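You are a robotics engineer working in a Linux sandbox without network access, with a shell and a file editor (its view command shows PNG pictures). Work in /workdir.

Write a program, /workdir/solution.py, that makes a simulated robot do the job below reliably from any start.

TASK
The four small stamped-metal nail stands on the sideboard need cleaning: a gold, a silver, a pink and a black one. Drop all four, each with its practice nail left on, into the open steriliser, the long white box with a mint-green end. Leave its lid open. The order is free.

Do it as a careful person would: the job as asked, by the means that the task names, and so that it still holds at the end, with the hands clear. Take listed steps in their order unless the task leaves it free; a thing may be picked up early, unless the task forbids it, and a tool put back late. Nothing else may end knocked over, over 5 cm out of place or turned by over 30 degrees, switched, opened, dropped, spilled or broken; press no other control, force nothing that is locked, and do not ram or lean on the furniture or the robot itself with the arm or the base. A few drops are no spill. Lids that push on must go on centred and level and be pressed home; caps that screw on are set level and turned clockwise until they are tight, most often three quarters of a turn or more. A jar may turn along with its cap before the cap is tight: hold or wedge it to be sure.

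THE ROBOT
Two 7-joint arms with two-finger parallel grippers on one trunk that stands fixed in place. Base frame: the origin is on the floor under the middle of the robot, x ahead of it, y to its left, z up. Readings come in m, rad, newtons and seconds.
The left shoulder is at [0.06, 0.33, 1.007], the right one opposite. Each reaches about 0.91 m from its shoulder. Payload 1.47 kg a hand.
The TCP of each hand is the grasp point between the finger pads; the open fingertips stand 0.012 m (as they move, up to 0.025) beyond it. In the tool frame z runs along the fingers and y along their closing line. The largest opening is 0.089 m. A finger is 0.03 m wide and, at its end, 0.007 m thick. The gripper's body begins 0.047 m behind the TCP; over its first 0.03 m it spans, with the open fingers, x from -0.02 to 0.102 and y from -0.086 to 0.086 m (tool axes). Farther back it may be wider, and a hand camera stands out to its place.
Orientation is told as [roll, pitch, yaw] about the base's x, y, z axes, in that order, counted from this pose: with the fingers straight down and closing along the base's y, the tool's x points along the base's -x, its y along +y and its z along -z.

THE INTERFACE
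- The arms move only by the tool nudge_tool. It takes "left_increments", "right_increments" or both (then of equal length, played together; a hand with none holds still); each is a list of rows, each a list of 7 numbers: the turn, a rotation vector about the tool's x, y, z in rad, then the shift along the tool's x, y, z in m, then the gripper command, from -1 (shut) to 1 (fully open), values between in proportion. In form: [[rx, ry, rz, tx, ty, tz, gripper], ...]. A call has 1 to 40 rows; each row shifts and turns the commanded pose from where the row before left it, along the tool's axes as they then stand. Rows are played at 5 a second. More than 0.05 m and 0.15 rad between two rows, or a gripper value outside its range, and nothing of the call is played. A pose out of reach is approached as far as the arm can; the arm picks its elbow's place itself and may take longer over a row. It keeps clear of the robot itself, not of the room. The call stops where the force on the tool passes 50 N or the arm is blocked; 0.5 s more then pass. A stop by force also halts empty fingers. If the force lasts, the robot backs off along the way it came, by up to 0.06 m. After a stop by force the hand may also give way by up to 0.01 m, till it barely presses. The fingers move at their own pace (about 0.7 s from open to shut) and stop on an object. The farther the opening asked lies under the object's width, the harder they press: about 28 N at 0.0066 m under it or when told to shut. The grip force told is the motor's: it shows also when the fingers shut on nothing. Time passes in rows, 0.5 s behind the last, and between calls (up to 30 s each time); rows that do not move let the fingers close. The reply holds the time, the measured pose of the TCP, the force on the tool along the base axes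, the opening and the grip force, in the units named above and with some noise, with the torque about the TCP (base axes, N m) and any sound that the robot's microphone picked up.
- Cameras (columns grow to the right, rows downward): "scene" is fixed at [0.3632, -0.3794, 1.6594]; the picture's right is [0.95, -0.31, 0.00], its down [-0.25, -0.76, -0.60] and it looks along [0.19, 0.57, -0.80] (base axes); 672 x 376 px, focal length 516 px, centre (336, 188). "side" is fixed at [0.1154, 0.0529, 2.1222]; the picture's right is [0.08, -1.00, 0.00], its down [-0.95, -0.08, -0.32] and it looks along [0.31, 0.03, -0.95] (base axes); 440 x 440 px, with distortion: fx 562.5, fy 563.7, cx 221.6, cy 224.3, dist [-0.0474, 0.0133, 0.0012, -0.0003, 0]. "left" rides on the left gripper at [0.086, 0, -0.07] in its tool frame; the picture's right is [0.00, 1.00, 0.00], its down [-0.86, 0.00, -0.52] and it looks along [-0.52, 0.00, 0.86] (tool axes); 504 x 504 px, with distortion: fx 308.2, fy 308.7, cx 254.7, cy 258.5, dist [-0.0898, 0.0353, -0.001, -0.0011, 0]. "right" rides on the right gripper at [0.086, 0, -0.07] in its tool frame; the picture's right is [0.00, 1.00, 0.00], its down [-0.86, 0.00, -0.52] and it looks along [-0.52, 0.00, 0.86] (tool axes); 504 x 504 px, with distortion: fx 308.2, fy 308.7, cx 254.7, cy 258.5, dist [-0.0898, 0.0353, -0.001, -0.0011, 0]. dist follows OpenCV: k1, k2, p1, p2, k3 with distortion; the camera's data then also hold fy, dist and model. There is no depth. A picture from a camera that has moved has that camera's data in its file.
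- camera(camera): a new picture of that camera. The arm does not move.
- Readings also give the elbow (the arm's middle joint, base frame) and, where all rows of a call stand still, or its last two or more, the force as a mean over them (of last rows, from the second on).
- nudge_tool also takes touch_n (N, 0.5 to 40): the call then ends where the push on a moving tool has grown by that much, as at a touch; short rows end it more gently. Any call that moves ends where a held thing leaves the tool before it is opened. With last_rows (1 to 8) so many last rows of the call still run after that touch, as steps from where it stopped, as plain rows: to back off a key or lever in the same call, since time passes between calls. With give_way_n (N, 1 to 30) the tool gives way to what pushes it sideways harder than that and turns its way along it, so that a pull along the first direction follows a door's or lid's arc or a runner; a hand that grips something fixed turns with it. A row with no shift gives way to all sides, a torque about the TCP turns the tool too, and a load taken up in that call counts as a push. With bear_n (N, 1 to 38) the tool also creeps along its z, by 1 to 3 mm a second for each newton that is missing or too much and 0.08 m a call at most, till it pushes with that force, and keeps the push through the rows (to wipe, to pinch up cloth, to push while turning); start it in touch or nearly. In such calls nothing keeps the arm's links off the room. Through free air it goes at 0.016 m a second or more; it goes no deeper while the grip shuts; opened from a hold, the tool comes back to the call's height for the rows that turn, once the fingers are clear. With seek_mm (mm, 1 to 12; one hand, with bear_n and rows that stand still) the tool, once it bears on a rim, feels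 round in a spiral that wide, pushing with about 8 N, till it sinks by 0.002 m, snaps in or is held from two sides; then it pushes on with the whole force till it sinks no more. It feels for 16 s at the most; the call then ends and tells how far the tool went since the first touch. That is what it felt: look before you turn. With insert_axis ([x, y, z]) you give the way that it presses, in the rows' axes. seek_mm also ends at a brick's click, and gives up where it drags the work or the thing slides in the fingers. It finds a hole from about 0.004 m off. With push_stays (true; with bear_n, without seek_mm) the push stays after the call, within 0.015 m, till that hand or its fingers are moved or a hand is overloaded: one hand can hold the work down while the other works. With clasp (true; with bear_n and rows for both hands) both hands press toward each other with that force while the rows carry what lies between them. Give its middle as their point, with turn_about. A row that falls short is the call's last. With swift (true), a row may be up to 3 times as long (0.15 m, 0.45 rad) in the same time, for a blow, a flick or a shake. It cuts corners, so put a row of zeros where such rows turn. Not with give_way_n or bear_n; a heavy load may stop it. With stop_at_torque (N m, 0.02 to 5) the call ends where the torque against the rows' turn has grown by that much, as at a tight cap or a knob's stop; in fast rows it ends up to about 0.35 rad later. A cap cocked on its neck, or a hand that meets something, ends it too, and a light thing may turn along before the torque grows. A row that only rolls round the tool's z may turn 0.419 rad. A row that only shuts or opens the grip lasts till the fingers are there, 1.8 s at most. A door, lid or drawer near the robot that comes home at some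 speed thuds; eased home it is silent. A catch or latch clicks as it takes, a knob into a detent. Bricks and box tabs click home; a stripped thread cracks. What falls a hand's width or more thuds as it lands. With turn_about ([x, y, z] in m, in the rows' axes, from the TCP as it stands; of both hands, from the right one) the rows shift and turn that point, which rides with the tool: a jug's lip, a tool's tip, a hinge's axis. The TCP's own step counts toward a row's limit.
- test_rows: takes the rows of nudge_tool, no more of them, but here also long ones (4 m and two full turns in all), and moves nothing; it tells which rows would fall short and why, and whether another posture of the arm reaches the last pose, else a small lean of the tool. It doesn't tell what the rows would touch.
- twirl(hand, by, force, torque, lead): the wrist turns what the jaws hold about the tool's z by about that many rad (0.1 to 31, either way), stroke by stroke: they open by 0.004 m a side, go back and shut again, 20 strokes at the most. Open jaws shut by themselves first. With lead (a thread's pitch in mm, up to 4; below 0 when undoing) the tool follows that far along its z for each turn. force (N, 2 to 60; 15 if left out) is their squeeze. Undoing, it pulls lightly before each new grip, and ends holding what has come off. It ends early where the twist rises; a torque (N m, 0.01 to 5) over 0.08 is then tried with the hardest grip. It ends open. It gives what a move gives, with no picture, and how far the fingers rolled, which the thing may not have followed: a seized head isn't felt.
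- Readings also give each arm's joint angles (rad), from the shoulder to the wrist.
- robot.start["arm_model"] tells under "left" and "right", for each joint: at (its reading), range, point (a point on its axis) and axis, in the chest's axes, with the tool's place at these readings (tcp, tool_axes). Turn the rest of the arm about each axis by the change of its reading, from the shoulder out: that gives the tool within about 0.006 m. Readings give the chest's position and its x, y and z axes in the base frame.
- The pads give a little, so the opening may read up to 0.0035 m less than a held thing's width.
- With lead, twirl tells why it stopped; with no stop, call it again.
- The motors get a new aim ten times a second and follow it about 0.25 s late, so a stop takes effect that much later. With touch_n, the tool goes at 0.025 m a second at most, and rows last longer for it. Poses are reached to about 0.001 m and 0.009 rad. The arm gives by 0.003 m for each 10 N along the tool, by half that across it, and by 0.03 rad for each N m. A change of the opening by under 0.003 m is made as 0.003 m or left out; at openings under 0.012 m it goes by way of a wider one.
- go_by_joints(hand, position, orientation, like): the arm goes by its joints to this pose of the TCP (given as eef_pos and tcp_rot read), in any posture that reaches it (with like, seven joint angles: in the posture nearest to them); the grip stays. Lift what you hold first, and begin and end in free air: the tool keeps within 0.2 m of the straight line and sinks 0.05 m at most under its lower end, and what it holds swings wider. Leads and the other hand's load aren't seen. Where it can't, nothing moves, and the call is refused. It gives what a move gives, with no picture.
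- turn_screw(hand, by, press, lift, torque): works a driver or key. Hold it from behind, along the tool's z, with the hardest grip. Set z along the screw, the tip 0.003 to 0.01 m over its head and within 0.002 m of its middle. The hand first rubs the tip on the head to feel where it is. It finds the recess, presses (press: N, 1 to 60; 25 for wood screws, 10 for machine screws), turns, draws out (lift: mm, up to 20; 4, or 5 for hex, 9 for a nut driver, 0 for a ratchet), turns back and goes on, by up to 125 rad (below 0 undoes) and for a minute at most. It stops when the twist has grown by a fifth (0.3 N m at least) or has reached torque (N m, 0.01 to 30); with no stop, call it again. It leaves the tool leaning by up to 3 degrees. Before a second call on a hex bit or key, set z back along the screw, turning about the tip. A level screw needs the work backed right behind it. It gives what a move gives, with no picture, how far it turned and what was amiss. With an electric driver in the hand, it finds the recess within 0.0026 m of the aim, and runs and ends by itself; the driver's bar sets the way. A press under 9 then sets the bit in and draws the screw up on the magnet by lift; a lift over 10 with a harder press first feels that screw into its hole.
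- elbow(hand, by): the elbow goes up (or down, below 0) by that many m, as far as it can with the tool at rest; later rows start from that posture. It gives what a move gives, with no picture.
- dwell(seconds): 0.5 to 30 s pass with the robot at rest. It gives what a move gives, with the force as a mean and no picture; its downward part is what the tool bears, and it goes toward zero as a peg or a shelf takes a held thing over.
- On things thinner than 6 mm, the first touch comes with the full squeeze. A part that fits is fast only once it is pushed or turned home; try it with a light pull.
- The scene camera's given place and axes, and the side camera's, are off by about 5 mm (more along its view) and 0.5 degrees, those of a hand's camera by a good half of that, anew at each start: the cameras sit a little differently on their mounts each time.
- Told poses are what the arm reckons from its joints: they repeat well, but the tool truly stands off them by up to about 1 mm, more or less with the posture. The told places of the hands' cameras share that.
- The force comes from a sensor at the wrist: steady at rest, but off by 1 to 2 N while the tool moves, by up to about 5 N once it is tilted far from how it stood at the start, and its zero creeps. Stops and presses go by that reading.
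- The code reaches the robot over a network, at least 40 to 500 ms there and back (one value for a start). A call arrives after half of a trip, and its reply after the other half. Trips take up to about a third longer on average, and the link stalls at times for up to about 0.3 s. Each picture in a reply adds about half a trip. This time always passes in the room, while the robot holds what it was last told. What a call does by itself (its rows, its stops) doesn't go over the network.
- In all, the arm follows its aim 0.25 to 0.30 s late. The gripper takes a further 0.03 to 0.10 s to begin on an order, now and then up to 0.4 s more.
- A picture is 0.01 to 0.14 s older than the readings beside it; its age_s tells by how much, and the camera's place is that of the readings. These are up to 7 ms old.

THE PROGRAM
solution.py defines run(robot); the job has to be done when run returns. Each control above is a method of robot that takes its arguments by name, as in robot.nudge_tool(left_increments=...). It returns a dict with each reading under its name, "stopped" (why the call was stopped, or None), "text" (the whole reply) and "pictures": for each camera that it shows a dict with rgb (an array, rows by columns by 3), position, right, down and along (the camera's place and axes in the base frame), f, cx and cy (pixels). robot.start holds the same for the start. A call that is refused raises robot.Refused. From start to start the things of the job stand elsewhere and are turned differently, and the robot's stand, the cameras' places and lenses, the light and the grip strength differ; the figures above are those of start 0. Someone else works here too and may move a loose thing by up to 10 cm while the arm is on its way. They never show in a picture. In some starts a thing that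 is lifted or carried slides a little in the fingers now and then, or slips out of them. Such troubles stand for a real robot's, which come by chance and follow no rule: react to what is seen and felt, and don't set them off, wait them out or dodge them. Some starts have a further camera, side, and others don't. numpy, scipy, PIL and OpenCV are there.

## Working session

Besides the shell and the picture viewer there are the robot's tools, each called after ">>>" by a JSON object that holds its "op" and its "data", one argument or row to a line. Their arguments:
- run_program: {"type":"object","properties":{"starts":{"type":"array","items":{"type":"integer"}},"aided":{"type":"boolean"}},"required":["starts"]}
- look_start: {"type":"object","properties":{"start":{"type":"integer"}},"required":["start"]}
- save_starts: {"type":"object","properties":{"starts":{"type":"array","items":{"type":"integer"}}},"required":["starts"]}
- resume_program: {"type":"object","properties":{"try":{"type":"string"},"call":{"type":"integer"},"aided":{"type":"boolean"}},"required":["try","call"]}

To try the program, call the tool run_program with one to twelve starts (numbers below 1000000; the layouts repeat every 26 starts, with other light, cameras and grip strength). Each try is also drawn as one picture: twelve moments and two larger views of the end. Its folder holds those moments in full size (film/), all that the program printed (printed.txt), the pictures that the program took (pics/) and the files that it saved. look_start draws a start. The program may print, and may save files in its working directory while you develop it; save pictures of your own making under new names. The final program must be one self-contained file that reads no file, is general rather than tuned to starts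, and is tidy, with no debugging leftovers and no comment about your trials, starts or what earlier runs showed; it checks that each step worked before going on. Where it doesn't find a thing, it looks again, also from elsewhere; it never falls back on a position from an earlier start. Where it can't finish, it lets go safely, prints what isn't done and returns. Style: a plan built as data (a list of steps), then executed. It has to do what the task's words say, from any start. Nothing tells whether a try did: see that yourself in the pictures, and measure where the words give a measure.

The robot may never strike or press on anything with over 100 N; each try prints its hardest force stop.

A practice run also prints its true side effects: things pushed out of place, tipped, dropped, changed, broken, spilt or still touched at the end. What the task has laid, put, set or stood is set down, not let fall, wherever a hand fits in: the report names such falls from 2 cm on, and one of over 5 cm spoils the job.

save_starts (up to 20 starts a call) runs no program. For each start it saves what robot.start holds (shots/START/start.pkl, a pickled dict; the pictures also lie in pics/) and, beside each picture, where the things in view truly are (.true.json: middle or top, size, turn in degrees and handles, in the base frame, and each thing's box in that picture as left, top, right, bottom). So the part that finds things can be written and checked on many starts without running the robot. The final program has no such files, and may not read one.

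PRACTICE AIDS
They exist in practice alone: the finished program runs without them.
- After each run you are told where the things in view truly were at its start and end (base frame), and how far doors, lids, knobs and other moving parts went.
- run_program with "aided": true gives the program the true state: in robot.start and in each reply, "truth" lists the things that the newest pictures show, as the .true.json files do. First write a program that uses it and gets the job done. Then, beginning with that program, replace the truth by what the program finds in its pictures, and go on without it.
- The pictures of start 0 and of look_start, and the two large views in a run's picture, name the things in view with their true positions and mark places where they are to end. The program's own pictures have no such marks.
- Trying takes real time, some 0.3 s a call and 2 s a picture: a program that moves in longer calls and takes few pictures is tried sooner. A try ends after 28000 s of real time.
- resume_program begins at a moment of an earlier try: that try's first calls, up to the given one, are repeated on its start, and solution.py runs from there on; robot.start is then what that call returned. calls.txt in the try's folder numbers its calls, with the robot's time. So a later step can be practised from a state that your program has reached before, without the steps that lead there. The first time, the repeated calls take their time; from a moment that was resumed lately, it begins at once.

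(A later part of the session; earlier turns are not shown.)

```bash
cd /workdir && ls && cat build.sh && wc -l src/*.py && cat src/a_head.py src/b_see.py
```

```text
__pycache__
build.sh
dev_box.py
dev_cam.py
dev_crop.py
dev_data.py
dev_elb.py
dev_ik.py
dev_lib.py
dev_look.py
dev_ly.py
dev_margin.py
dev_mont.py
dev_p1.py
dev_p2.py
dev_p3.py
dev_p4.py
dev_show.py
dev_st.py
dev_tab.py
dev_tips.py
dev_tr.py
dev_views.py
dev_wall.py
pics
runs
shots
solution.py
src
start0
view
cd /workdir/src
case $1 in
 final) cat a_head.py b_see.py b_find.py c_motion.py d_job.py > ../solution.py;;
 log) cat a_head.py b_see.py b_find.py c_motion.py d_job.py z_log.py > ../solution.py;;
 *) cat a_head.py b_see.py b_find.py c_motion.py d_job.py z_log.py $1 > ../solution.py;;
esac
python -m py_compile ../solution.py
  226 src/a_head.py
   13 src/b_aided.py
  169 src/b_find.py
  159 src/b_see.py
  233 src/c_motion.py
  236 src/d_job.py
   36 src/y_p5.py
    9 src/y_p6.py
   40 src/y_p7.py
   31 src/z_log.py
 1152 total
"""Put the four nail stands, with their practice nails on, into the open steriliser.

The left hand does the work and finds everything with its own camera. It takes each stand from
above, with the pads along the stem and the nail, and sets it down on the steriliser's floor.
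Lengths are in metres and angles in radians.
"""
from collections import namedtuple
from dataclasses import dataclass
from itertools import product

import cv2
import numpy as np
from scipy.ndimage import map_coordinates
from scipy.spatial.transform import Rotation

Step = namedtuple("Step", "action arguments vital", defaults=((), False))

COLOURS = ("black", "silver", "pink", "gold")
FILL = [Step("put_in", (colour,)) for colour in COLOURS]
PLAN = [
    Step("park_right_hand"),
    Step("bring_left_hand_over"),
    Step("settle_arm"),
    Step("calibrate_camera"),
    Step("locate_steriliser", vital=True),
    *FILL,
    Step("take_stock"),
    *FILL,  # this round only fetches what the stock-taking has missed
    Step("withdraw"),
]

# The sideboard's top, and the heights of the TCP over it. The hand travels low, under the shelf.
TOP = 0.800
TRAVEL_Z = TOP + 0.130
HOVER_Z = TOP + 0.085
UP = np.array([0.0, 0.0, 1.0])
WORK_AREA = ((0.26, -0.27), (0.95, 0.55))

# Lookouts: x, y, z, heading and upward pitch of the hand. They lie in front of the shelf, and so far
# to the right that the elbow stays away from the side wall.
LOOKOUTS = [
    (0.40, -0.05, 1.12, 0.9, 0.3),
    (0.43, 0.00, 1.12, 0.3, 0.3),
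    (0.42, 0.04, 1.04, 0.6, 0.0),
    (0.38, -0.08, 1.08, -0.3, 0.1),
    (0.43, 0.06, 1.12, 1.4, 0.2),
]
FRONT_X = 0.43

# The left arm's joints at the first lookout. While the third one stays within these bounds, the elbow
# keeps over the shoulder or inside it; with a twisted upper arm it would swing out against the wall.
POSTURE = (0.65, 0.21, 0.40, 1.36, -0.36, 1.69, -1.22)
GOOD_TWIST = (0.10, 0.65)
RIGHT_PARK = (0.26, -0.36, 1.16)

# A stand: its outline as (height, radius), and the outline of its nail as (along, half width).
FOOT_RADIUS = 0.016
STAND_PROFILE = [(0.0, 0.016), (0.0035, 0.016), (0.010, 0.007), (0.015, 0.0042), (0.028, 0.0042),
                 (0.034, 0.005)]
NAIL_HEIGHT = 0.036
NAIL_PROFILE = [(-0.0148, 0.0), (-0.0135, 0.0035), (-0.0105, 0.0053), (-0.006, 0.0058), (0.0, 0.0058),
                (0.005, 0.0052), (0.010, 0.0036), (0.0148, 0.0)]

# The steriliser in its own frame: u runs toward the green end, v toward the lid.
FLOOR = TOP + 0.012
RIM = TOP + 0.062
PANEL = TOP + 0.067
CAVITY_U = (-0.131, 0.072)
CAVITY_V = (-0.048, 0.048)
CAVITY_MID = -0.0295
HINGE_V = 0.056
LID_LEAN = np.radians(15)
SLOTS = [(CAVITY_MID + du, -0.008) for du in (0.066, 0.022, -0.022, -0.066)]
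STANDOFF = 0.09

# The arm and its gripper.
FINGERS_DOWN = np.diag([-1.0, 1.0, -1.0])
FULL_OPENING = 0.089
NARROW_OPENING = 0.016
RELEASE = 0.010
TIP = 0.0245
BLOCKS_IN_VIEW = 11
OPEN_TIP = np.array([0.015, 0.0497, 0.012])
WRIST_BACK, WRIST_ASIDE, WRIST_REACH = 0.247, 0.076, 0.630
WRIST_MARGIN = 0.45
TOUCH = 2.5
ENOUGH_ROOM = 0.006


class Setback(Exception):
    """A step did not work out as expected."""


def heading(angle):
    return np.array([np.cos(angle), np.sin(angle), 0.0])


def wrap(angle):
    return (angle + np.pi) % (2 * np.pi) - np.pi


def grid(*axes):
    return np.array(list(product(*axes)), float)


def span(half, step):
    return np.arange(-round(half / step), round(half / step) + 1) * step


# ---------------------------------------------------------------- the things and their shapes

def block_distance(points, low, high):
    """Signed distance from points to a block with these two corners."""
    out = np.maximum(np.subtract(low, points), np.subtract(points, high))
    return np.linalg.norm(np.maximum(out, 0), axis=-1) + np.minimum(out.max(axis=-1), 0)


@dataclass
class Steriliser:
    x: float
    y: float
    yaw: float

    @property
    def place(self):
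        return np.array([self.x, self.y, self.yaw])

    @property
    def facing(self):
        """The heading that looks across the opening at the lid."""
        return wrap(self.yaw + np.pi / 2 - 1) + 1

    @property
    def axes(self):
        return np.array([heading(self.yaw), heading(self.yaw + np.pi / 2), UP])

    def to_world(self, points):
        return np.asarray(points) @ self.axes + [self.x, self.y, 0]

    def to_local(self, points):
        return (np.asarray(points) - [self.x, self.y, 0]) @ self.axes.T

    def contains(self, points):
        u, v, _ = self.to_local(points).T
        return (CAVITY_U[0] < u) & (u < CAVITY_U[1]) & (CAVITY_V[0] < v) & (v < CAVITY_V[1])

    def distance(self, points):
        """Distance from points to the walls, the green end, the lamp and the open lid."""
        p = self.to_local(points)
        shell = block_distance(p, (-0.1375, -0.055, 0), (0.08, 0.055, RIM))
        hollow = block_distance(p, (CAVITY_U[0], CAVITY_V[0], -1), (CAVITY_U[1], CAVITY_V[1], 2))
        green_end = block_distance(p, (0.079, -0.055, 0), (0.1375, 0.055, PANEL + 0.002))
        lamp = block_distance(p, (-0.122, 0.034, RIM - 0.022), (0.064, 0.05, RIM - 0.006))
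        c, s = np.cos(LID_LEAN), np.sin(LID_LEAN)
        by_lid = (p - [0, HINGE_V, RIM]) @ np.array([[1, 0, 0], [0, c, s], [0, -s, c]])
        lid = block_distance(by_lid, (-0.139, 0, 0), (0.08, 0.008, 0.114))
        return np.min([np.maximum(shell, -hollow), green_end, lamp, lid], axis=0)


@dataclass
class Stand:
    colour: str
    foot: np.ndarray
    axis: np.ndarray
    angle: float
    score: float = 0.0

    @property
    def upright(self):
        return self.axis[2] > 0.8

    def moved(self, old, new):
        """The same stand after the steriliser that holds it went from one place to another."""
        return Stand(self.colour, new.to_world(old.to_local(self.foot)), self.axis @ old.axes.T @ new.axes,
                     self.angle + new.yaw - old.yaw, self.score)

    def skin(self):
        """Points on the foot, the stem and the nail."""
        side = heading(self.angle + np.pi / 2)
        ahead = np.cross(side, self.axis)
        turn = np.linspace(0, 2 * np.pi, 12, endpoint=False)[:, None]
        ring = np.cos(turn) * ahead + np.sin(turn) * side
        body = [height * self.axis + radius * ring for height, radius in STAND_PROFILE]
        nail = [NAIL_HEIGHT * self.axis + along * ahead + half * np.outer([-1, 1], side)
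                for along, half in NAIL_PROFILE]
        return self.foot + np.vstack(body + nail)

    def distance(self, points):
        p = points - self.foot
        height = p @ self.axis
        radius = np.linalg.norm(p - height[..., None] * self.axis, axis=-1)
        if not self.upright:
            return np.maximum(radius - FOOT_RADIUS, np.abs(height - 0.019) - 0.019)
        foot = np.maximum(radius - FOOT_RADIUS, height - 0.008)
        frame = np.array([heading(self.angle), heading(self.angle + np.pi / 2), UP])
        return np.minimum(foot, block_distance(p @ frame.T, (-0.015, -0.006, 0), (0.015, 0.006, 0.038)))


def gripper_blocks(opening):
    """The gripper as blocks (low corner, high corner) in the tool frame; the fingers come first."""
    g = opening / 2
    tip = TIP - 0.0125 * (max(opening - 0.032, 0) / (FULL_OPENING - 0.032)) ** 1.6
    knuckle = 0.058 + 0.63 * g
    finger = [((-0.015, g, tip - 0.011), (0.015, g + 0.007, tip)),
              ((-0.015, g, tip - 0.040), (0.015, g + 0.014, tip - 0.011)),
              ((-0.015, g, tip - 0.050), (0.015, g + 0.021, tip - 0.040)),
              ((-0.015, min(g, 0.012), tip - 0.060), (0.015, (g + 0.021 + knuckle) / 2, tip - 0.050)),
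              ((-0.015, min(g, 0.012), -0.060), (0.015, knuckle, tip - 0.060))]
    other = [((low[0], -high[1], low[2]), (high[0], -low[1], high[2])) for low, high in finger]
    body = [((-0.028, -0.054, -0.085), (0.028, 0.054, -0.047)),
            ((-0.037, -0.054, -0.150), (0.037, 0.054, -0.085)),
            ((-0.058, -0.020, -0.123), (-0.037, 0.020, -0.078)),
            ((0.068, -0.018, -0.095), (0.103, 0.018, -0.047))]
    return finger + other + body


def gripper_skin(opening):
    """Points on the edges of the gripper's blocks, in the tool frame."""
    points = []
    for low, high in gripper_blocks(opening):
        cloud = grid(*(np.linspace(a, b, int((b - a) / 0.011) + 2) for a, b in zip(low, high)))
        on_faces = np.isclose(cloud, low) | np.isclose(cloud, high)
        points.append(cloud[on_faces.sum(axis=1) >= 2])
    return np.vstack(points)


# ---------------------------------------------------------------- seeing

def outline(corners, step, closed=False):
    """Points along a line through these corners, and the line's direction at each."""
    corners = np.array([*corners, corners[0]] if closed else corners, float)
    lengths = np.concatenate([[0], np.cumsum(np.linalg.norm(np.diff(corners, axis=0), axis=1))])
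    marks = np.linspace(0, lengths[-1], max(round(lengths[-1] / step), 1) + 1)
    ends = np.column_stack([np.interp(marks, lengths, column) for column in corners.T])
    return np.stack([(ends[1:] + ends[:-1]) / 2, np.diff(ends, axis=0)], axis=1)


def rounded(us, vs, z, radius):
    """The corners of a level rectangle whose own corners are rounded."""
    corners = []
    for quarter, (i, j) in enumerate([(1, 1), (0, 1), (0, 0), (1, 0)]):
        centre = np.array([us[i] + radius * (1 - 2 * i), vs[j] + radius * (1 - 2 * j), z])
        corners += [centre + radius * heading(np.pi / 2 * (quarter + part)) for part in np.linspace(0, 1, 7)]
    return corners


def circle(u, v, z, radius):
    return rounded((u - radius, u + radius), (v - radius, v + radius), z, radius)


def placed(places, points, shift=1):
    """Points of a model at each of several places (x, y, heading); directions go without the shift."""
    x, y, yaw = np.atleast_2d(places).T[..., None]
    c, s = np.cos(yaw), np.sin(yaw)
    u, v, z = points.T
    return np.stack([shift * x + c * u - s * v, shift * y + s * u + c * v, z + 0 * x], axis=-1)


class View:
    """A picture of the hand camera, with its colours against white and its edges."""

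    def __init__(self, picture, shift):
        self.axes = np.array([picture["right"], picture["down"], picture["along"]], float)
        self.eye = np.array(picture["position"]) + shift @ self.axes
        self.focal = np.array([picture["f"], picture.get("fy", picture["f"])])
        self.centre = np.array([picture["cx"], picture["cy"]])
        self.dist = np.array(picture.get("dist", np.zeros(5)), np.float32)
        self.rgb = cv2.GaussianBlur(np.asarray(picture["rgb"], np.float32), (0, 0), 0.8)
        self.free = np.ones(self.rgb.shape[:2], np.float32)

        brightness = self.rgb.sum(axis=2)
        white = np.median(self.rgb[brightness >= np.median(brightness)], axis=0)
        red, green, blue = cv2.split(cv2.GaussianBlur(np.log((self.rgb + 8) / (white + 8)), (0, 0), 1.0))
        self.mint = (green - red > 0.07) & (green - blue > -0.01) & (green > -1.0)
        self.nail = np.exp(-(((red + blue) / 2 - green - 0.085) / 0.04) ** 2) * (green > -0.9)
        black, yellowish, reddish = red < -0.95, blue - green < -0.25, red - green > 0.14
        lit = ~black & (blue - green < 0.14)
        self.metal = {"black": black, "gold": lit & yellowish, "pink": lit & ~yellowish & reddish,
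                      "silver": lit & ~yellowish & ~reddish}

        # Each edge is a complex number: its angle is twice the gradient's, and its size at most one.
        root = np.sqrt((self.rgb + 8) / (white + 8))
        slope = cv2.Scharr(root, cv2.CV_32F, 1, 0) + 1j * cv2.Scharr(root, cv2.CV_32F, 0, 1)
        steepness = np.linalg.norm(slope, axis=2) + 1e-6
        ridge = np.maximum(steepness - cv2.GaussianBlur(steepness, (0, 0), 2.5), 0) ** 2
        ridge /= cv2.dilate(ridge, np.ones((3, 3))) + (2 * np.percentile(steepness, 40)) ** 2
        self.edges = ridge * (slope ** 2).sum(axis=2) / steepness ** 2
        self.blurred = {}

    def project(self, points):
        q = ((points - self.eye) @ self.axes.T).astype(np.float32)
        depth = np.maximum(q[..., 2], 1e-3)
        x, y = np.clip(q[..., 0] / depth, -2, 2), np.clip(q[..., 1] / depth, -2, 2)
        k1, k2, p1, p2, k3 = self.dist
        r = np.minimum(x * x + y * y, 2.0)
        gain = 1 + r * (k1 + r * (k2 + r * k3))
        bent = [x * gain + 2 * p1 * x * y + p2 * (r + 2 * x * x), y * gain + p1 * (r + 2 * y * y) + 2 * p2 * x * y]
        return np.stack(bent, axis=-1) * self.focal + self.centre

    def rays(self, pixels):
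        flat = (np.asarray(pixels, float).reshape(-1, 1, 2) - self.centre) / self.focal
        flat = cv2.undistortPoints(flat, np.eye(3), self.dist).reshape(-1, 2)
        return np.column_stack([flat, np.ones(len(flat))]) @ self.axes

    def at_level(self, mask, z):
        """Where the pixels of a mask lie over the sideboard if they are at this height."""
        if not mask.any():
            return np.zeros((0, 2))
        rays = self.rays(np.argwhere(mask)[:, ::-1])
        spots = self.eye[:2] + rays[:, :2] * (z - self.eye[2]) / np.minimum(rays[:, 2:], -1e-3)
        return spots[((spots > WORK_AREA[0]) & (spots < WORK_AREA[1])).all(axis=1)]

    def sample(self, image, points):
        """The image's values where these points appear; zero outside the picture."""
        pixels = self.project(points).astype(np.float32)
        layers = np.atleast_3d(image.astype(np.float32, copy=False)).transpose(2, 0, 1)
        values = [map_coordinates(layer, [pixels[..., 1], pixels[..., 0]], order=1) for layer in layers]
        return values[0] if image.ndim == 2 else np.stack(values, axis=-1)

    def hide(self, shapes):
        """Leave out the part of the picture that these shapes cover; each is a cloud of points."""
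        free = np.ones_like(self.free)
        for shape in shapes:
            cv2.fillConvexPoly(free, cv2.convexHull(self.project(shape).round().astype(np.int32)), 0)
        self.free *= cv2.erode(free, np.ones((7, 7)))
        self.mint &= self.free > 0
        self.nail *= self.free
        self.blurred = {}

    def in_sight(self, points, box):
        """Which points are in the picture and hidden neither by the gripper nor by the steriliser."""
        sight = self.eye - points
        line = points + np.arange(0.008, 0.15, 0.004)[:, None, None] * sight / np.linalg.norm(sight, axis=1)[:, None]
        return (self.sample(self.free, points) > 0.5) & (box.distance(line).min(axis=0) > 0)

    def agreement(self, points, directions, blur):
        """From -1 to 1: how well an edge of the picture runs through each point in its direction."""
        if blur not in self.blurred:
            field = np.dstack([self.edges.real, self.edges.imag]) * self.free[..., None]
            self.blurred[blur] = cv2.GaussianBlur(field.astype(np.float32), (0, 0), blur)
        along = (self.project(points + 0.1 * directions) - self.project(points)) @ [1, 1j]
        found = self.sample(self.blurred[blur], points) @ [1, -1j]
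        return -(found * along ** 2).real / (np.abs(along) ** 2 + 1e-12)

    def fit(self, model, places, blur):
        """For each place of a model of edges, the agreement at each of its points."""
        return self.agreement(placed(places, model[:, 0]), placed(places, model[:, 1], shift=0), blur)

    def support(self, model, place):
        """The best agreement within two pixels or so of each point of a model."""
        slack = 0.003 * np.linalg.norm([*place[:2], RIM] - self.eye)
        return self.fit(model, place + slack * grid(span(2, 1), span(2, 1), [0]), 0.7).max(axis=0)

    def best(self, model, places, blur):
        return places[self.fit(model, places, blur).sum(axis=1).argmax()]

    def climb(self, model, place, blur, steps):
        """Move a model uphill in agreement, by these steps in x, y and heading."""
        moves = grid(*([0, -step, step] if step else [0] for step in steps))
        for _ in range(12):
            place, before = self.best(model, place + moves, blur), place
            if np.array_equal(place, before):
                break
        return place


def camera_shift(view, pose):
    """How far the camera sits from its told place, in its own axes; None if the tips are unclear."""
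    tips = place_points(pose, OPEN_TIP * [[1, -1, 1], [1, 1, 1]])
    found = []
    for u, v in view.project(tips).astype(int):
        patch = cv2.resize(view.rgb[v - 30:v + 35, u - 40:u + 40].max(axis=2), None, fx=4, fy=4)
        dark = patch < np.percentile(patch, [8, 75]) @ [0.65, 0.35]
        labels = cv2.connectedComponents(dark.astype(np.uint8))[1]
        finger = dark & (labels == np.bincount(labels[-1], dark[-1]).argmax())
        top = np.argmax(finger.sum(axis=1) > 30)
        run = np.flatnonzero(finger[min(top + 12, len(finger) - 1)])
        if top == 0 or not 66 < len(run) < 94:
            return None
        found.append([u - 40.5 + (run.mean() + 0.5) / 4, v - 30.5 + top / 4])
    rays = view.rays(found)
    across = tips[1] - tips[0]
    eye = tips.mean(axis=0) - rays.mean(axis=0) * (across @ across) / ((rays[1] - rays[0]) @ across)
    shift = view.axes @ (eye - view.eye)
    return shift if np.linalg.norm(shift) < 0.018 and abs(found[0][1] - found[1][1]) < 5 else None
```

```bash
cd /workdir && cat src/b_find.py
```

```text
# ---------------------------------------------------------------- finding the things

def on_lid(u, up):
    return u, HINGE_V + up * np.sin(LID_LEAN), RIM + up * np.cos(LID_LEAN)


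# The steriliser's edges: its opening, the rim's two ends, the lamp, the lid, the display and the button.
STERILISER_EDGES = np.vstack([
    outline(rounded((-0.131, 0.074), (-0.051, 0.047), RIM, 0.008), 0.006, closed=True),
    outline([(-0.1375, -0.04, RIM - 0.003), (-0.1375, 0.04, RIM - 0.003)], 0.006),
    outline([(0.077, -0.04, RIM), (0.077, 0.04, RIM)], 0.006),
    outline([(-0.11, 0.0355, RIM - 0.013), (0.05, 0.0355, RIM - 0.013)], 0.012),
    outline([on_lid(-0.137, 0), on_lid(-0.137, 0.112), on_lid(0.079, 0.112), on_lid(0.079, 0)], 0.008),
    outline(rounded((0.093, 0.128), (0.010, 0.028), PANEL, 0.0005), 0.003, closed=True),
    outline(circle(0.112, -0.021, PANEL + 0.001, 0.009), 0.003, closed=True)])
MINT_SPOTS = grid([0.090, 0.110, 0.130], [-0.042, -0.002, 0.041], [PANEL])
WHITE_SPOTS = np.vstack([grid([-0.12, -0.03, 0.06], [-0.053, 0.0, 0.05], [RIM]), [[0.112, -0.021, PANEL]]])


def peaks(places, scores, apart):
    """The best places that lie apart from each other, best first."""
    found = []
    while len(places) and len(found) < 24:
        found.append(places[np.argmax(scores)])
        far = np.linalg.norm((places - found[-1])[:, :2], axis=1) > apart
        places, scores = places[far], scores[far]
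    return found


def steriliser_support(view, place, share=0.4):
    """How well the edges in sight agree, both lengthwise and across; at least this share counts as in sight."""
    support = view.support(STERILISER_EDGES, place)
    seen = view.sample(view.free, placed(place, STERILISER_EDGES[:, 0]))[0]
    lengthwise = np.abs(STERILISER_EDGES[:, 1]).argmax(axis=1) == 0
    return min(support[part].mean() / max(seen[part].mean(), share) for part in (lengthwise, ~lengthwise))


def settle_steriliser(view, seed):
    near = grid(span(0.0075, 0.0015), span(0.0075, 0.0015), span(0.03, 0.01))
    place = view.best(STERILISER_EDGES[::2], seed + near, 1.5)
    return view.climb(STERILISER_EDGES, place, 1.0, (0.0005, 0.0005, 0.004))


def steriliser_seeds(view):
    """Rough places of the steriliser that put its green end on the green in the picture."""
    mint = view.at_level(view.mint, PANEL - 0.015)
    if len(mint) < 150:
        return []
    places = grid(span(0.048, 0.008), span(0.048, 0.008), np.radians(np.arange(-180, 180, 3)))
    places[:, :2] += np.median(mint, axis=0) - placed(places * [0, 0, 1], MINT_SPOTS).mean(axis=1)[:, :2]
    greenness = view.sample(2 * view.mint - view.free, placed(places, MINT_SPOTS)).mean(axis=1)
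    greenness -= view.sample(view.mint, placed(places, WHITE_SPOTS)).mean(axis=1)
    likely = np.argsort(-greenness)[:5000]
    merit = view.fit(STERILISER_EDGES[::3], places[likely], 4.0).mean(axis=1) + 0.03 * greenness[likely]
    return [view.climb(STERILISER_EDGES, place, 4.0, (0.003, 0.003, 0.02))
            for place in peaks(places[likely], merit, 0.012)[:4]]


def find_steriliser(view, known):
    """The steriliser as the picture shows it; the known one if only a part shows and agrees; else None."""
    places = [] if known is None else [settle_steriliser(view, known.place)]
    if not places or steriliser_support(view, places[0]) < 0.45:
        places += [settle_steriliser(view, seed) for seed in steriliser_seeds(view)]
    supports = [steriliser_support(view, place) for place in places]
    if places and max(supports) > 0.32:
        x, y, yaw = places[np.argmax(supports)]
        return Steriliser(x, y, wrap(yaw))
    return known if known and steriliser_support(view, places[0], share=0.1) > 0.32 else None


FOOT_EDGES = outline(circle(0, 0, 0.002, FOOT_RADIUS), 0.003, closed=True)
FOOT_SPOTS = outline(circle(0, 0, 0.006, 0.012), 0.002, closed=True)[:, 0]
STEM_EDGES = np.vstack([outline([(0, side, 0.015), (0, side, 0.032)], 0.0015) for side in (-0.0044, 0.0044)])
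BODY_SPOTS = np.vstack([grid([0], [-0.002, 0.002], span(0.009, 0.003) + 0.021),
                        outline(circle(0, 0, 0.002, 0.013), 0.006, closed=True)[:, 0]])
BESIDE_STEM = grid([0], [-0.008, 0.008], span(0.006, 0.003) + 0.024)
NAIL_EDGES = outline([(along, side * half, NAIL_HEIGHT) for side in (1, -1) for along, half in NAIL_PROFILE[::side]],
                     0.002)
NAIL_SPOTS = grid([-0.011, -0.008, -0.005, 0.005, 0.008, 0.011], [-0.002, 0, 0.002], [NAIL_HEIGHT])
BESIDE_NAIL = grid(span(0.012, 0.004), [-0.010, 0.010], [NAIL_HEIGHT])

# A stand that has tipped over rests on its foot's rim and the long edge of its nail.
TIPPED = Rotation.from_euler("y", 107, degrees=True).as_matrix().T
TIPPED_FOOT = np.array([-0.0344, 0, 0.0163])
NAIL_ACROSS = NAIL_SPOTS[:, [1, 0, 2]]


def colour_of(view, points):
    """The colour of the metal at these points, leaving out those that a nail covers."""
    bare = points[view.sample(view.nail, points) < 0.7]
    votes = [view.sample(view.metal[colour], bare).sum() for colour in COLOURS]
    return COLOURS[np.argmax(votes)] if len(bare) > 3 and max(votes) > 0.45 * len(bare) else None


def nail_places(view, box, level, height, likeness):
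    """Places over which the picture may show a nail at this height; far, slanting sights are left out."""
    nails = cv2.dilate((view.nail > likeness).astype(np.uint8), np.ones((7, 7)))
    cells = np.unique(np.round(view.at_level(nails, level + height) / 0.002), axis=0) * 0.002
    places = np.column_stack([cells, np.zeros(len(cells))])
    steep = np.linalg.norm(cells - view.eye[:2], axis=1) < 1.8 * (view.eye[2] - level)
    return places[steep & (box.contains(places) == (level == FLOOR))]


def upright_stands(view, box, level):
    """Stands that stand at this level: a round foot with a nail over its middle."""
    lift = level * UP
    foot_edges, nail_edges = (model + [lift, 0 * lift] for model in (FOOT_EDGES, NAIL_EDGES))
    places = nail_places(view, box, level, NAIL_HEIGHT, 0.6)
    for place in peaks(places, view.fit(foot_edges, places, 1.5).mean(axis=1), 0.010):
        place = view.climb(foot_edges, place, 1.0, (0.0004, 0.0004, 0))
        seen = view.in_sight(placed(place, foot_edges[:, 0])[0], box)
        roundness = view.support(foot_edges, place)[seen].sum() / max(seen.sum(), 0.75 * len(seen))
        turns = place + grid(span(0.0015, 0.0015), span(0.0015, 0.0015), np.radians(np.arange(0, 360, 5)))
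        on_nail, beside = (view.sample(view.nail, placed(turns, spots + lift)).mean(axis=1)
                           for spots in (NAIL_SPOTS, BESIDE_NAIL))
        best = np.argmax(on_nail - beside + view.fit(nail_edges, turns, 1.0).mean(axis=1))
        contrast = on_nail[best] - beside[best]
        metal = placed(place, FOOT_SPOTS + lift)[0]
        colour = colour_of(view, metal[view.in_sight(metal, box)])
        score = 2 * roundness + contrast
        if colour and seen.mean() > 0.5 and roundness > 0.2 and contrast > 0.55 and score > 1.15:
            yield Stand(colour, np.array([*place[:2], level]), UP, turns[best, 2], score)


def tipped_stands(view, box, level, colour):
    """Stands of this colour that lie on their side at this level: a foot, a stem, and a nail across its end."""
    foot = TIPPED_FOOT + level * UP
    edges = np.vstack([FOOT_EDGES, STEM_EDGES]) @ TIPPED + [foot, 0 * foot]
    metal = view.metal[colour]

    def share(image, spots, places):
        return view.sample(image, placed(places, spots @ TIPPED + foot)).mean(axis=1)

    def merit(places, blur):
        return (2 * view.fit(edges, places, blur).mean(axis=1) + 0.5 * share(view.nail, NAIL_ACROSS, places)
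                + share(metal, BODY_SPOTS, places) - 0.3 * share(metal, BESIDE_STEM, places))

    cells = nail_places(view, box, level, 0.006, 0.35)[::2]
    places = (cells[:, None] + grid([0], [0], np.radians(np.arange(0, 360, 8)))).reshape(-1, 3)
    places = places[share(metal, BODY_SPOTS[::3], places) > 0.6]
    for place in peaks(places, merit(places, 2.0), 0.010):
        near = place + grid(span(0.003, 0.001), span(0.003, 0.001), span(0.12, 0.04))
        place = near[merit(near, 1.0).argmax()]
        support = view.support(edges, place)
        shape = min(part.mean() for part in [support[:len(FOOT_EDGES)], *np.split(support[len(FOOT_EDGES):], 2)])
        on_nail = max(share(view.nail, NAIL_ACROSS + up * UP, place)[0] for up in span(0.002, 0.001))
        seen = view.in_sight(placed(place, edges[:, 0])[0], box).mean()
        score = merit(place, 1.0)[0]
        if seen > 0.75 and shape > 0.17 and on_nail > 0.17 and score > 1.28:
            axis = placed(place, TIPPED[2:], shift=0)[0, 0]
            yield Stand(colour, placed(place, foot[None])[0, 0], axis, place[2], score)


def find_stands(view, box, sought=None):
    """The clearest stand of each colour, no two in one place. The sought one is also looked for on its side."""
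    stands = {}

    def admit(candidates):
        for stand in sorted(candidates, key=lambda stand: -stand.score):
            if all(np.linalg.norm(stand.foot - other.foot) > 0.024 for other in stands.values()):
                stands.setdefault(stand.colour, stand)

    admit(stand for level in (TOP, FLOOR) for stand in upright_stands(view, box, level))
    if sought is not None and sought not in stands:
        view.hide(stand.skin() for stand in stands.values())
        admit(stand for level in (TOP, FLOOR) for stand in tipped_stands(view, box, level, sought))
    return stands
```

```bash
cd /workdir && cat src/c_motion.py
```

```text
# ---------------------------------------------------------------- moving a hand

def tool_axes(pose):
    """A pose is x, y, z, the heading, and the lean as a rotation about the base's x and y."""
    lean = Rotation.from_rotvec([pose[4], pose[5], 0])
    return (lean * Rotation.from_rotvec(pose[3] * UP)).as_matrix() @ FINGERS_DOWN


def place_points(pose, points):
    return points @ tool_axes(pose).T + pose[:3]


def at_height(pose, z):
    return np.array([pose[0], pose[1], z, *pose[3:]])


class Hand:
    def __init__(self, robot, side):
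        self.robot, self.side = robot, side
        self.reading = robot.start
        self.opening = FULL_OPENING
        self.shoulder = np.add(robot.start["chest position"], robot.start["arm_model"][side]["point"][0])

    @property
    def gap(self):
        return self.reading[f"{self.side}_finger_gap"]

    @property
    def joints(self):
        return self.reading[f"{self.side}_joint angles"]

    @property
    def holding(self):
        return self.opening == 0 and self.gap > 0.005

    @property
    def pose(self):
        """The measured pose; its heading counts the whole turns of the last joint."""
        position = np.array(self.reading[f"{self.side}_eef_pos"])
        turn = Rotation.from_euler("xyz", self.reading[f"{self.side}_tcp_rot"])
        _, _, z, w = turn.as_quat()
        yaw = 2 * np.arctan2(z, w)
        lean = (turn * Rotation.from_rotvec(-yaw * UP)).as_rotvec()
        roughly = self.bearing(position) + np.pi + self.joints[6]
        return np.array([*position, roughly + wrap(yaw - roughly), *lean[:2]])

    def check_hold(self):
        if not self.holding:
            raise Setback("the stand slipped out of the fingers")

    def bearing(self, point):
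        return np.arctan2(point[1] - self.shoulder[1], point[0] - self.shoulder[0])

    def can_face(self, point, yaw):
        """Whether this heading keeps the last joint well away from its stops."""
        return WRIST_MARGIN <= yaw - self.bearing(point) <= 2 * np.pi - WRIST_MARGIN

    def pose_at(self, point, yaw):
        """A pose with the fingers down, leaning outward only as far as the reach demands."""
        bearing = self.bearing(point)
        yaw = np.clip(yaw, bearing + WRIST_MARGIN, bearing + 2 * np.pi - WRIST_MARGIN)
        out, up = np.linalg.norm(point[:2] - self.shoulder[:2]), max(point[2], TRAVEL_Z) - self.shoulder[2]
        leans = np.linspace(0, 0.6, 61)
        reach = np.hypot(out - WRIST_BACK * np.sin(leans) - WRIST_ASIDE * np.cos(leans),
                         up + WRIST_BACK * np.cos(leans) - WRIST_ASIDE * np.sin(leans))
        lean = leans[min(np.sum(reach > WRIST_REACH), len(leans) - 1)]
        return np.array([*point, yaw, *(lean * heading(bearing - np.pi / 2)[:2])])

    def play(self, rows, **options):
        """Play rows of turn and shift; True if they all ran."""
        grip = 2 * self.opening / FULL_OPENING - 1
        rows = [[*map(float, row), float(grip)] for row in rows]
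        for first in range(0, len(rows), 40):
            self.reading = self.robot.nudge_tool(**{f"{self.side}_increments": rows[first:first + 40]}, **options)
            if self.reading["stopped"]:
                return False
        return True

    def rows_to(self, goal, step, eased):
        start = self.pose
        change = goal - start
        size = max(np.linalg.norm(change[:3]) / step, (abs(change[3]) + np.linalg.norm(change[4:])) / 0.14)
        speeds = np.ones(max(1, int(np.ceil(size))))
        if eased:
            speeds = np.concatenate([[0.5], speeds, [0.5, 0.15]])
        poses = start + np.outer(np.concatenate([[0], np.cumsum(speeds)]) / speeds.sum(), change)
        axes = [tool_axes(pose) for pose in poses]
        return [[*Rotation.from_matrix(axes[i].T @ axes[i + 1]).as_rotvec(),
                 *(axes[i].T @ (poses[i + 1, :3] - poses[i, :3]))] for i in range(len(speeds))]

    def move(self, goal):
        """Go straight to a pose through free air and check the arrival."""
        for _ in range(3):
            loaded = self.holding
            finished = self.play(self.rows_to(goal, 0.025 if loaded else 0.04, eased=True))
            if loaded:
                self.check_hold()
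            if not finished:
                raise Setback(f"the {self.side} arm was stopped: {self.reading['stopped']}")
            error = np.abs(goal - self.pose)
            if error[:3].max() < 0.005 and error[3:].max() < 0.04:
                return
        raise Setback(f"the {self.side} hand does not reach {np.round(goal[:3], 3)}")

    def swing_to(self, point):
        """Go straight to a point with the fingers down and the last joint at rest."""
        start = self.pose
        self.move(np.array([*point, start[3] + self.bearing(point) - self.bearing(start), 0, 0]))

    def change_posture(self, goal, joints):
        """Go by the joints to a pose close by, in the posture nearest to these angles."""
        turn = Rotation.from_matrix(tool_axes(goal) @ FINGERS_DOWN).as_euler("xyz")
        self.reading = self.robot.go_by_joints(hand=self.side, position=goal[:3].tolist(),
                                               orientation=turn.tolist(), like=list(joints))
        if self.reading["stopped"] or np.abs(np.subtract(self.joints, joints)).max() > 0.3:
            raise Setback(f"the {self.side} arm did not reach its posture")

    def feel_down(self, goal):
        """Go down slowly till the pose or a touch; gives the height that was left."""
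        for _ in range(3):
            before = self.pose[2]
            if self.play(self.rows_to(goal, 0.004, eased=False), touch_n=TOUCH) or before - self.pose[2] < 0.002:
                break
            if self.pose[2] - goal[2] < 0.003 or self.opening == 0 and not self.holding:
                break
        return self.pose[2] - goal[2]

    def set_opening(self, opening):
        self.opening = min(opening, FULL_OPENING)
        for _ in range(3):
            self.play([np.zeros(6)] * 4)
            pressing = self.reading[f"{self.side}_finger_force"] > 5
            if pressing if opening == 0 else abs(self.gap - self.opening) < 0.004:
                return
        raise Setback(f"the fingers stay at an opening of {self.gap:.3f} m")


# ---------------------------------------------------------------- choosing poses and ways

def clearance(poses, points, obstacles):
    """For each pose, how far these tool points stay from the obstacles."""
    placed = np.array([place_points(pose, points) for pose in poses])
    return np.min([thing.distance(placed).min(axis=1) for thing in obstacles], axis=0)


def line_clearance(start, goal, points, obstacles):
    count = int(max(np.linalg.norm(goal[:3] - start[:3]) / 0.008, abs(goal[3] - start[3]) / 0.08)) + 2
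    return clearance(np.linspace(start, goal, count), points, obstacles).min()


def plan_grasp(hand, stand, obstacles):
    """The pose and opening with which to take a stand, best with the pads along its nail."""
    if stand.upright:
        tips = stand.foot + 0.015 * UP
        options = [(skew, 0.040) for skew in span(np.pi / 2, np.pi / 12)]
        options += [(skew, 0.024) for skew in span(np.pi / 12, np.pi / 12)]
    else:
        tips = stand.foot + 0.004 * stand.axis - 0.010 * UP
        options = [(skew, opening) for skew in span(0.3, 0.15) for opening in (0.050, 0.042)]
    best = None
    for (skew, opening), half_turns in product(options, range(-3, 4)):
        yaw = stand.angle + skew + half_turns * np.pi
        if hand.can_face(tips, yaw):
            pose = hand.pose_at(tips + TIP * UP, yaw)
            pose[:3] = tips - TIP * tool_axes(pose)[:, 2]
            room = line_clearance(at_height(pose, TRAVEL_Z), pose, gripper_skin(opening), obstacles)
            merit = min(room, 0.010) - 0.003 * abs(skew) - 0.0004 * abs(yaw - 1) + 0.05 * opening
            if room > 0.001 and (best is None or merit > best[0]):
                best = merit, pose, opening
    if best is None:
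        raise Setback(f"the hand finds no room around the {stand.colour} stand")
    return best[1:]


def plan_release(hand, box, contents, load):
    """The pose at which the held stand is on the steriliser's floor, clear of walls and neighbours."""
    points = np.vstack([gripper_skin(hand.gap + RELEASE), load])
    obstacles = [box, *contents]
    spots = np.vstack([SLOTS, grid(CAVITY_MID + span(0.07, 0.01), -0.008 + span(0.02, 0.01))])
    options = [(spot, turn, drop) for spot in spots for turn in span(1.5, 0.5) for drop in (0.0, 0.015, 0.030)]

    def cost(option):
        spot, turn, drop = option
        away = np.linalg.norm(SLOTS - spot, axis=1)
        return 0.1 * away.min() + 0.0001 * away.argmin() + 0.001 * abs(turn) + 0.3 * drop

    best = None
    for option in sorted(options, key=cost):
        if best is not None and best[0] >= ENOUGH_ROOM - cost(option):
            break
        spot, turn, drop = option
        target = box.to_world([*spot, FLOOR + drop])
        pose = hand.pose_at(target, box.facing + turn)
        held = place_points(pose, load)
        pose[:3] += target - [*(held.min(axis=0) + held.max(axis=0))[:2] / 2, held[:, 2].min()]
        room = clearance([pose], points, obstacles)[0]
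        if room > 0.002 and (best is None or min(room, ENOUGH_ROOM) - cost(option) > best[0]):
            room = line_clearance(at_height(pose, TRAVEL_Z), pose, points, obstacles)
            if room > 0.002 and (best is None or min(room, ENOUGH_ROOM) - cost(option) > best[0]):
                best = min(room, ENOUGH_ROOM) - cost(option), pose
    if best is None:
        raise Setback("there is no room for the hand in the steriliser")
    return best[1]


def plan_way(hand, goal, box, points):
    """Poses that lead to the goal around the lid; the hand is high only in front of the shelf."""
    start = hand.pose
    head, tail = [start], [goal]
    if start[2] > TRAVEL_Z + 0.03 and goal[2] < TRAVEL_Z + 0.03:
        head.append(hand.pose_at(np.array([min(start[0], FRONT_X), start[1], TRAVEL_Z]), start[3]))
    if goal[2] > TRAVEL_Z + 0.03 and start[2] < TRAVEL_Z + 0.03:
        tail.insert(0, hand.pose_at(np.array([min(goal[0], FRONT_X), goal[1], TRAVEL_Z]), goal[3]))
    if box is None:
        return head[1:] + tail
    a, b = head[-1], tail[0]
    detours = [[]]
    for x in (0.50, 0.45, 0.40, 0.36):
        near_a = hand.pose_at(np.array([min(x, a[0]), a[1], a[2]]), a[3])
        near_b = hand.pose_at(np.array([min(x, b[0]), b[1], b[2]]), b[3])
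        detours += [[near_a], [near_b], [near_a, near_b]]
    wanted = min(0.03, clearance(head + tail, points, [box]).min() - 0.004)
    rooms = []
    for detour in detours:
        way = head + detour + tail
        rooms.append(min(line_clearance(p, q, points, [box]) for p, q in zip(way, way[1:])))
        if rooms[-1] >= wanted:
            return way[1:]
    if max(rooms) < 0.005:
        raise Setback("there is no clear way past the steriliser")
    return (head + detours[int(np.argmax(rooms))] + tail)[1:]
```

```bash
cd /workdir && cat src/d_job.py src/z_log.py
```

```text
# ---------------------------------------------------------------- the steps of the job

class Job:
    def __init__(self, robot):
        self.robot = robot
        self.hand = Hand(robot, "left")
        self.camera_shift = np.zeros(3)
        self.box = None
        self.stands = {}
        self.load = np.zeros((0, 3))
        self.source = None

    def is_in(self, colour):
        return colour in self.stands and self.box.contains(self.stands[colour].foot)

    def picture(self):
        return View(self.robot.camera(camera="left")["pictures"]["left"], self.camera_shift)

    def look(self, sought=None):
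        """Update the places of the steriliser and the stands; gives the steriliser and stands just seen."""
        view = self.picture()
        shapes = [grid(*zip(*block)) for block in gripper_blocks(self.hand.gap)[:BLOCKS_IN_VIEW]]
        view.hide(place_points(self.hand.pose, shape) for shape in shapes + [self.load] * self.hand.holding)
        box = find_steriliser(view, self.box)
        if box is not None:
            for colour in filter(self.is_in, COLOURS):
                self.stands[colour] = self.stands[colour].moved(self.box, box)
            self.box = box
        seen = {} if self.box is None else find_stands(view, self.box, sought)
        self.stands.update(seen)
        return box, seen

    def rise(self):
        if self.hand.pose[2] < TRAVEL_Z - 0.01:
            self.hand.move(at_height(self.hand.pose, TRAVEL_Z))

    def travel(self, goal):
        self.rise()
        points = gripper_skin(max(self.hand.gap, self.hand.opening))
        if self.hand.holding:
            points = np.vstack([points, self.load])
        for pose in plan_way(self.hand, goal, self.box, points):
            self.hand.move(pose)

    def recover(self):
        """After a setback: open fingers that hold nothing, and come up to the travelling height."""
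        self.hand.play([np.zeros(6)] * 3)
        if self.hand.opening == 0 and not self.hand.holding:
            self.hand.set_opening(NARROW_OPENING)
        self.rise()

    def lookouts(self):
        poses = [self.hand.pose_at(np.array(lookout[:3]), lookout[3]) for lookout in LOOKOUTS]
        return [np.array([*pose[:4], *(lookout[4] * heading(pose[3] - np.pi / 2)[:2])])
                for pose, lookout in zip(poses, LOOKOUTS)]

    def facing_steriliser(self, along=0.0, before=0.0):
        """A pose that looks into the steriliser, so far along it from its middle and so far before it."""
        yaw = self.hand.pose_at(self.box.to_world([CAVITY_MID + along, -before, TRAVEL_Z]), self.box.facing)[3]
        aside = before * np.tan(np.clip(yaw - self.box.facing, -0.8, 0.8))
        return self.hand.pose_at(self.box.to_world([CAVITY_MID + along + aside, -before, TRAVEL_Z]), self.box.facing)

    def tour(self, poses):
        """Go to each of these poses in turn and yield there; one that can't be reached is left out."""
        for pose in poses:
            try:
                self.travel(pose)
            except Setback as setback:
                print(f"Looking elsewhere: {setback}.")
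                self.recover()
            else:
                yield pose

    def park_right_hand(self):
        Hand(self.robot, "right").swing_to(RIGHT_PARK)

    def bring_left_hand_over(self):
        """First forward and then to the right, which swings the elbow away from the side wall."""
        x, y, z = self.hand.pose[:3]
        if x < FRONT_X:
            self.hand.swing_to((FRONT_X, y, z))
        self.hand.swing_to((FRONT_X, 0.0, LOOKOUTS[0][2]))

    def settle_arm(self):
        self.hand.change_posture(self.lookouts()[0], POSTURE)

    def calibrate_camera(self):
        """Measure where the hand camera really sits, from the open fingertips in its picture."""
        for _ in self.tour(self.lookouts()):
            shift = camera_shift(self.picture(), self.hand.pose)
            if shift is not None:
                self.camera_shift = shift
                break
        else:
            print("The fingertips were not made out; the camera is used as it is told.")
        self.hand.set_opening(NARROW_OPENING)

    def locate_steriliser(self):
        nearby = [] if self.box is None else [self.facing_steriliser(along, STANDOFF) for along in (0.07, -0.07)]
        for _ in self.tour(nearby + self.lookouts()):
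            if self.look()[0] is not None:
                return
        raise Setback("the steriliser was not found")

    def search(self, colour):
        """Look for a stand from here, from the lookouts and from above the steriliser."""
        self.stands.pop(colour, None)
        self.rise()
        if colour in self.look(colour)[1]:
            return
        first, *others = self.lookouts()
        for poses in (lambda: [first], lambda: [self.facing_steriliser(along) for along in (0, 0.06, -0.06)],
                      lambda: others):
            for _ in self.tour(poses()):
                if colour in self.look(colour)[1]:
                    return
        raise Setback(f"the {colour} stand was not found")

    def aim_at(self, colour):
        """Plan the grasp of a stand; the fingers go to its opening with the next move."""
        others = [stand for name, stand in self.stands.items() if name != colour]
        pose, self.hand.opening = plan_grasp(self.hand, self.stands[colour], [self.box, *others])
        return pose

    def pick_up(self, colour):
        hand = self.hand
        if not GOOD_TWIST[0] < hand.joints[2] < GOOD_TWIST[1]:
            self.travel(self.lookouts()[0])
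            attempt(self, Step("settle_arm"))
        self.travel(at_height(self.aim_at(colour), TRAVEL_Z))
        for _ in range(6):
            if colour not in self.look(colour)[1]:
                self.search(colour)
            if self.is_in(colour):
                return
            pose = self.aim_at(colour)
            error = np.abs(at_height(pose, HOVER_Z) - hand.pose)
            if error[:3].max() < 0.005 and error[3] < 0.2:
                break
            if error[:2].max() > 0.01 or error[3] > 0.2:
                self.travel(at_height(pose, TRAVEL_Z))
            else:
                hand.move(at_height(pose, HOVER_Z))
        else:
            raise Setback(f"the {colour} stand does not stay in one place")
        hand.move(at_height(pose, HOVER_Z - 0.012))
        if hand.feel_down(pose) > 0.005:
            raise Setback(f"the fingers met something above the {colour} stand")
        hand.set_opening(0)
        if not hand.holding:
            raise Setback(f"the fingers shut beside the {colour} stand")
        self.source = hand.pose
        self.load = (self.stands.pop(colour).skin() - hand.pose[:3]) @ tool_axes(hand.pose)
        self.rise()

    def set_down(self, colour):
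        hand = self.hand
        self.travel(self.facing_steriliser(before=STANDOFF))
        for _ in range(6):
            if self.look()[0] is None:
                self.locate_steriliser()
            hand.check_hold()
            contents = [self.stands[name] for name in filter(self.is_in, COLOURS)]
            pose = plan_release(hand, self.box, contents, self.load)
            error = np.abs(at_height(pose, TRAVEL_Z) - hand.pose)
            if error[:3].max() < 0.007 and error[3] < 0.1:
                break
            self.travel(at_height(pose, TRAVEL_Z))
        else:
            raise Setback("the steriliser does not stay in one place")
        hand.move(at_height(pose, TRAVEL_Z - 0.008))
        left = hand.feel_down(pose)
        hand.check_hold()
        if left > 0.022:
            raise Setback(f"the {colour} stand met something above the steriliser's floor")
        hand.set_opening(hand.gap + RELEASE)
        self.rise()

    def put_in(self, colour):
        """Bring one stand into the steriliser and see it there; start afresh after a setback."""
        for _ in range(7):
            try:
                if not self.hand.holding and colour not in self.stands:
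                    self.search(colour)
                if not self.hand.holding and not self.is_in(colour):
                    self.pick_up(colour)
                if self.hand.holding:
                    self.set_down(colour)
                    self.travel(self.facing_steriliser())
                    self.look(colour)
                if self.is_in(colour):
                    return
            except Setback as setback:
                print(f"Trying again: {setback}.")
                self.recover()
        raise Setback(f"the {colour} stand could not be put in")

    def take_stock(self):
        """Look into the steriliser, and forget the stands that don't show there with their nails."""
        self.travel(self.facing_steriliser())
        self.stands = self.look()[1]

    def let_go(self):
        """Put a stand that is still in the hand back where it was taken, or else down here."""
        if self.hand.holding:
            next(self.tour([at_height(self.source, TRAVEL_Z)]), None)
        if self.hand.holding:
            self.hand.feel_down(at_height(self.hand.pose, self.source[2]))
            self.hand.set_opening(self.hand.gap + RELEASE)
        self.recover()

    def withdraw(self):
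        self.travel(self.lookouts()[0])


def attempt(job, step):
    try:
        getattr(job, step.action)(*step.arguments)
    except (Setback, job.robot.Refused) as setback:
        print(f"The step {step.action} failed: {setback}.")
        return False
    return True


def run(robot):
    job = Job(robot)
    for step in PLAN:
        if not attempt(job, step):
            attempt(job, Step("let_go"))
            if step.vital:
                break
    missing = [colour for colour in COLOURS if not job.is_in(colour)]
    for colour in missing:
        print(f"Not done: the {colour} stand was not seen in the steriliser with its nail on.")
    if not missing:
        print("All four stands are in the steriliser, with their nails on.")


import pickle, time
TRUTH=[[]]
_run=run
def run(robot):
    global JOB
    cam=robot.camera; nudge=robot.nudge_tool; state={'n':0,'last':robot.start,'elb':0,'calls':0,'job':None}
    class Proxy:
        start=robot.start; Refused=robot.Refused
        def camera(s,camera):
            r=cam(camera=camera); TRUTH[0]=r.get('truth',[]); state['n']+=1; job=state['job']
            pickle.dump(dict(picture=r['pictures'][camera],truth=TRUTH[0],pose=job.hand.pose,gap=job.hand.gap,load=job.load if job.hand.holding else None,shift=job.camera_shift,
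                 box=None if job.box is None else (job.box.x,job.box.y,job.box.yaw)),open(f"v{state['n']:02d}.pkl",'wb'))
            LOG.write(f"look {state['n']}\n"); LOG.flush()
            return r
        def go_by_joints(s,**k): return s.note(robot.go_by_joints(**k))
        def nudge_tool(s,**k): return s.note(nudge(**k))
        def note(s,r):
            pass; state['elb']=max(state['elb'],r['left_elbow'][1])
            LOG.write(f"{r['clock']} {r['left_eef_pos']} {r['left_tcp_rot']} F{r['left_ft_force']} gap {r['left_finger_gap']} {r['left_finger_force']} j7 {r['left_joint angles'][6]} elb {r['left_elbow']} q {r['left_joint angles'][:3]} {(r['stopped'] or '')[:90]} {[l for l in r['text'].splitlines() if 'sound' in l or 'heard' in l]}\n"); LOG.flush()
            return r
    LOG=open('log.txt','w')
    init=Job.__init__
    def init2(self,r): init(self,r); state['job']=self
    Job.__init__=init2
    look=Job.look
    def look2(self,*a):
        b,s=look(self,*a); LOG.write(f"   box {None if b is None else np.round([b.x,b.y,np.degrees(b.yaw)],4)} "+' '.join(f"{k}{np.round(v.foot,4)}a{np.degrees(v.angle):.0f}s{v.score:.2f}{'' if v.upright else 'LYING'}" for k,v in s.items())+'\n'); return b,s
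    Job.look=look2
    t=time.process_time(); _run(Proxy()); print('max elbow y',state['elb'],'cpu',round(time.process_time()-t,1))
```

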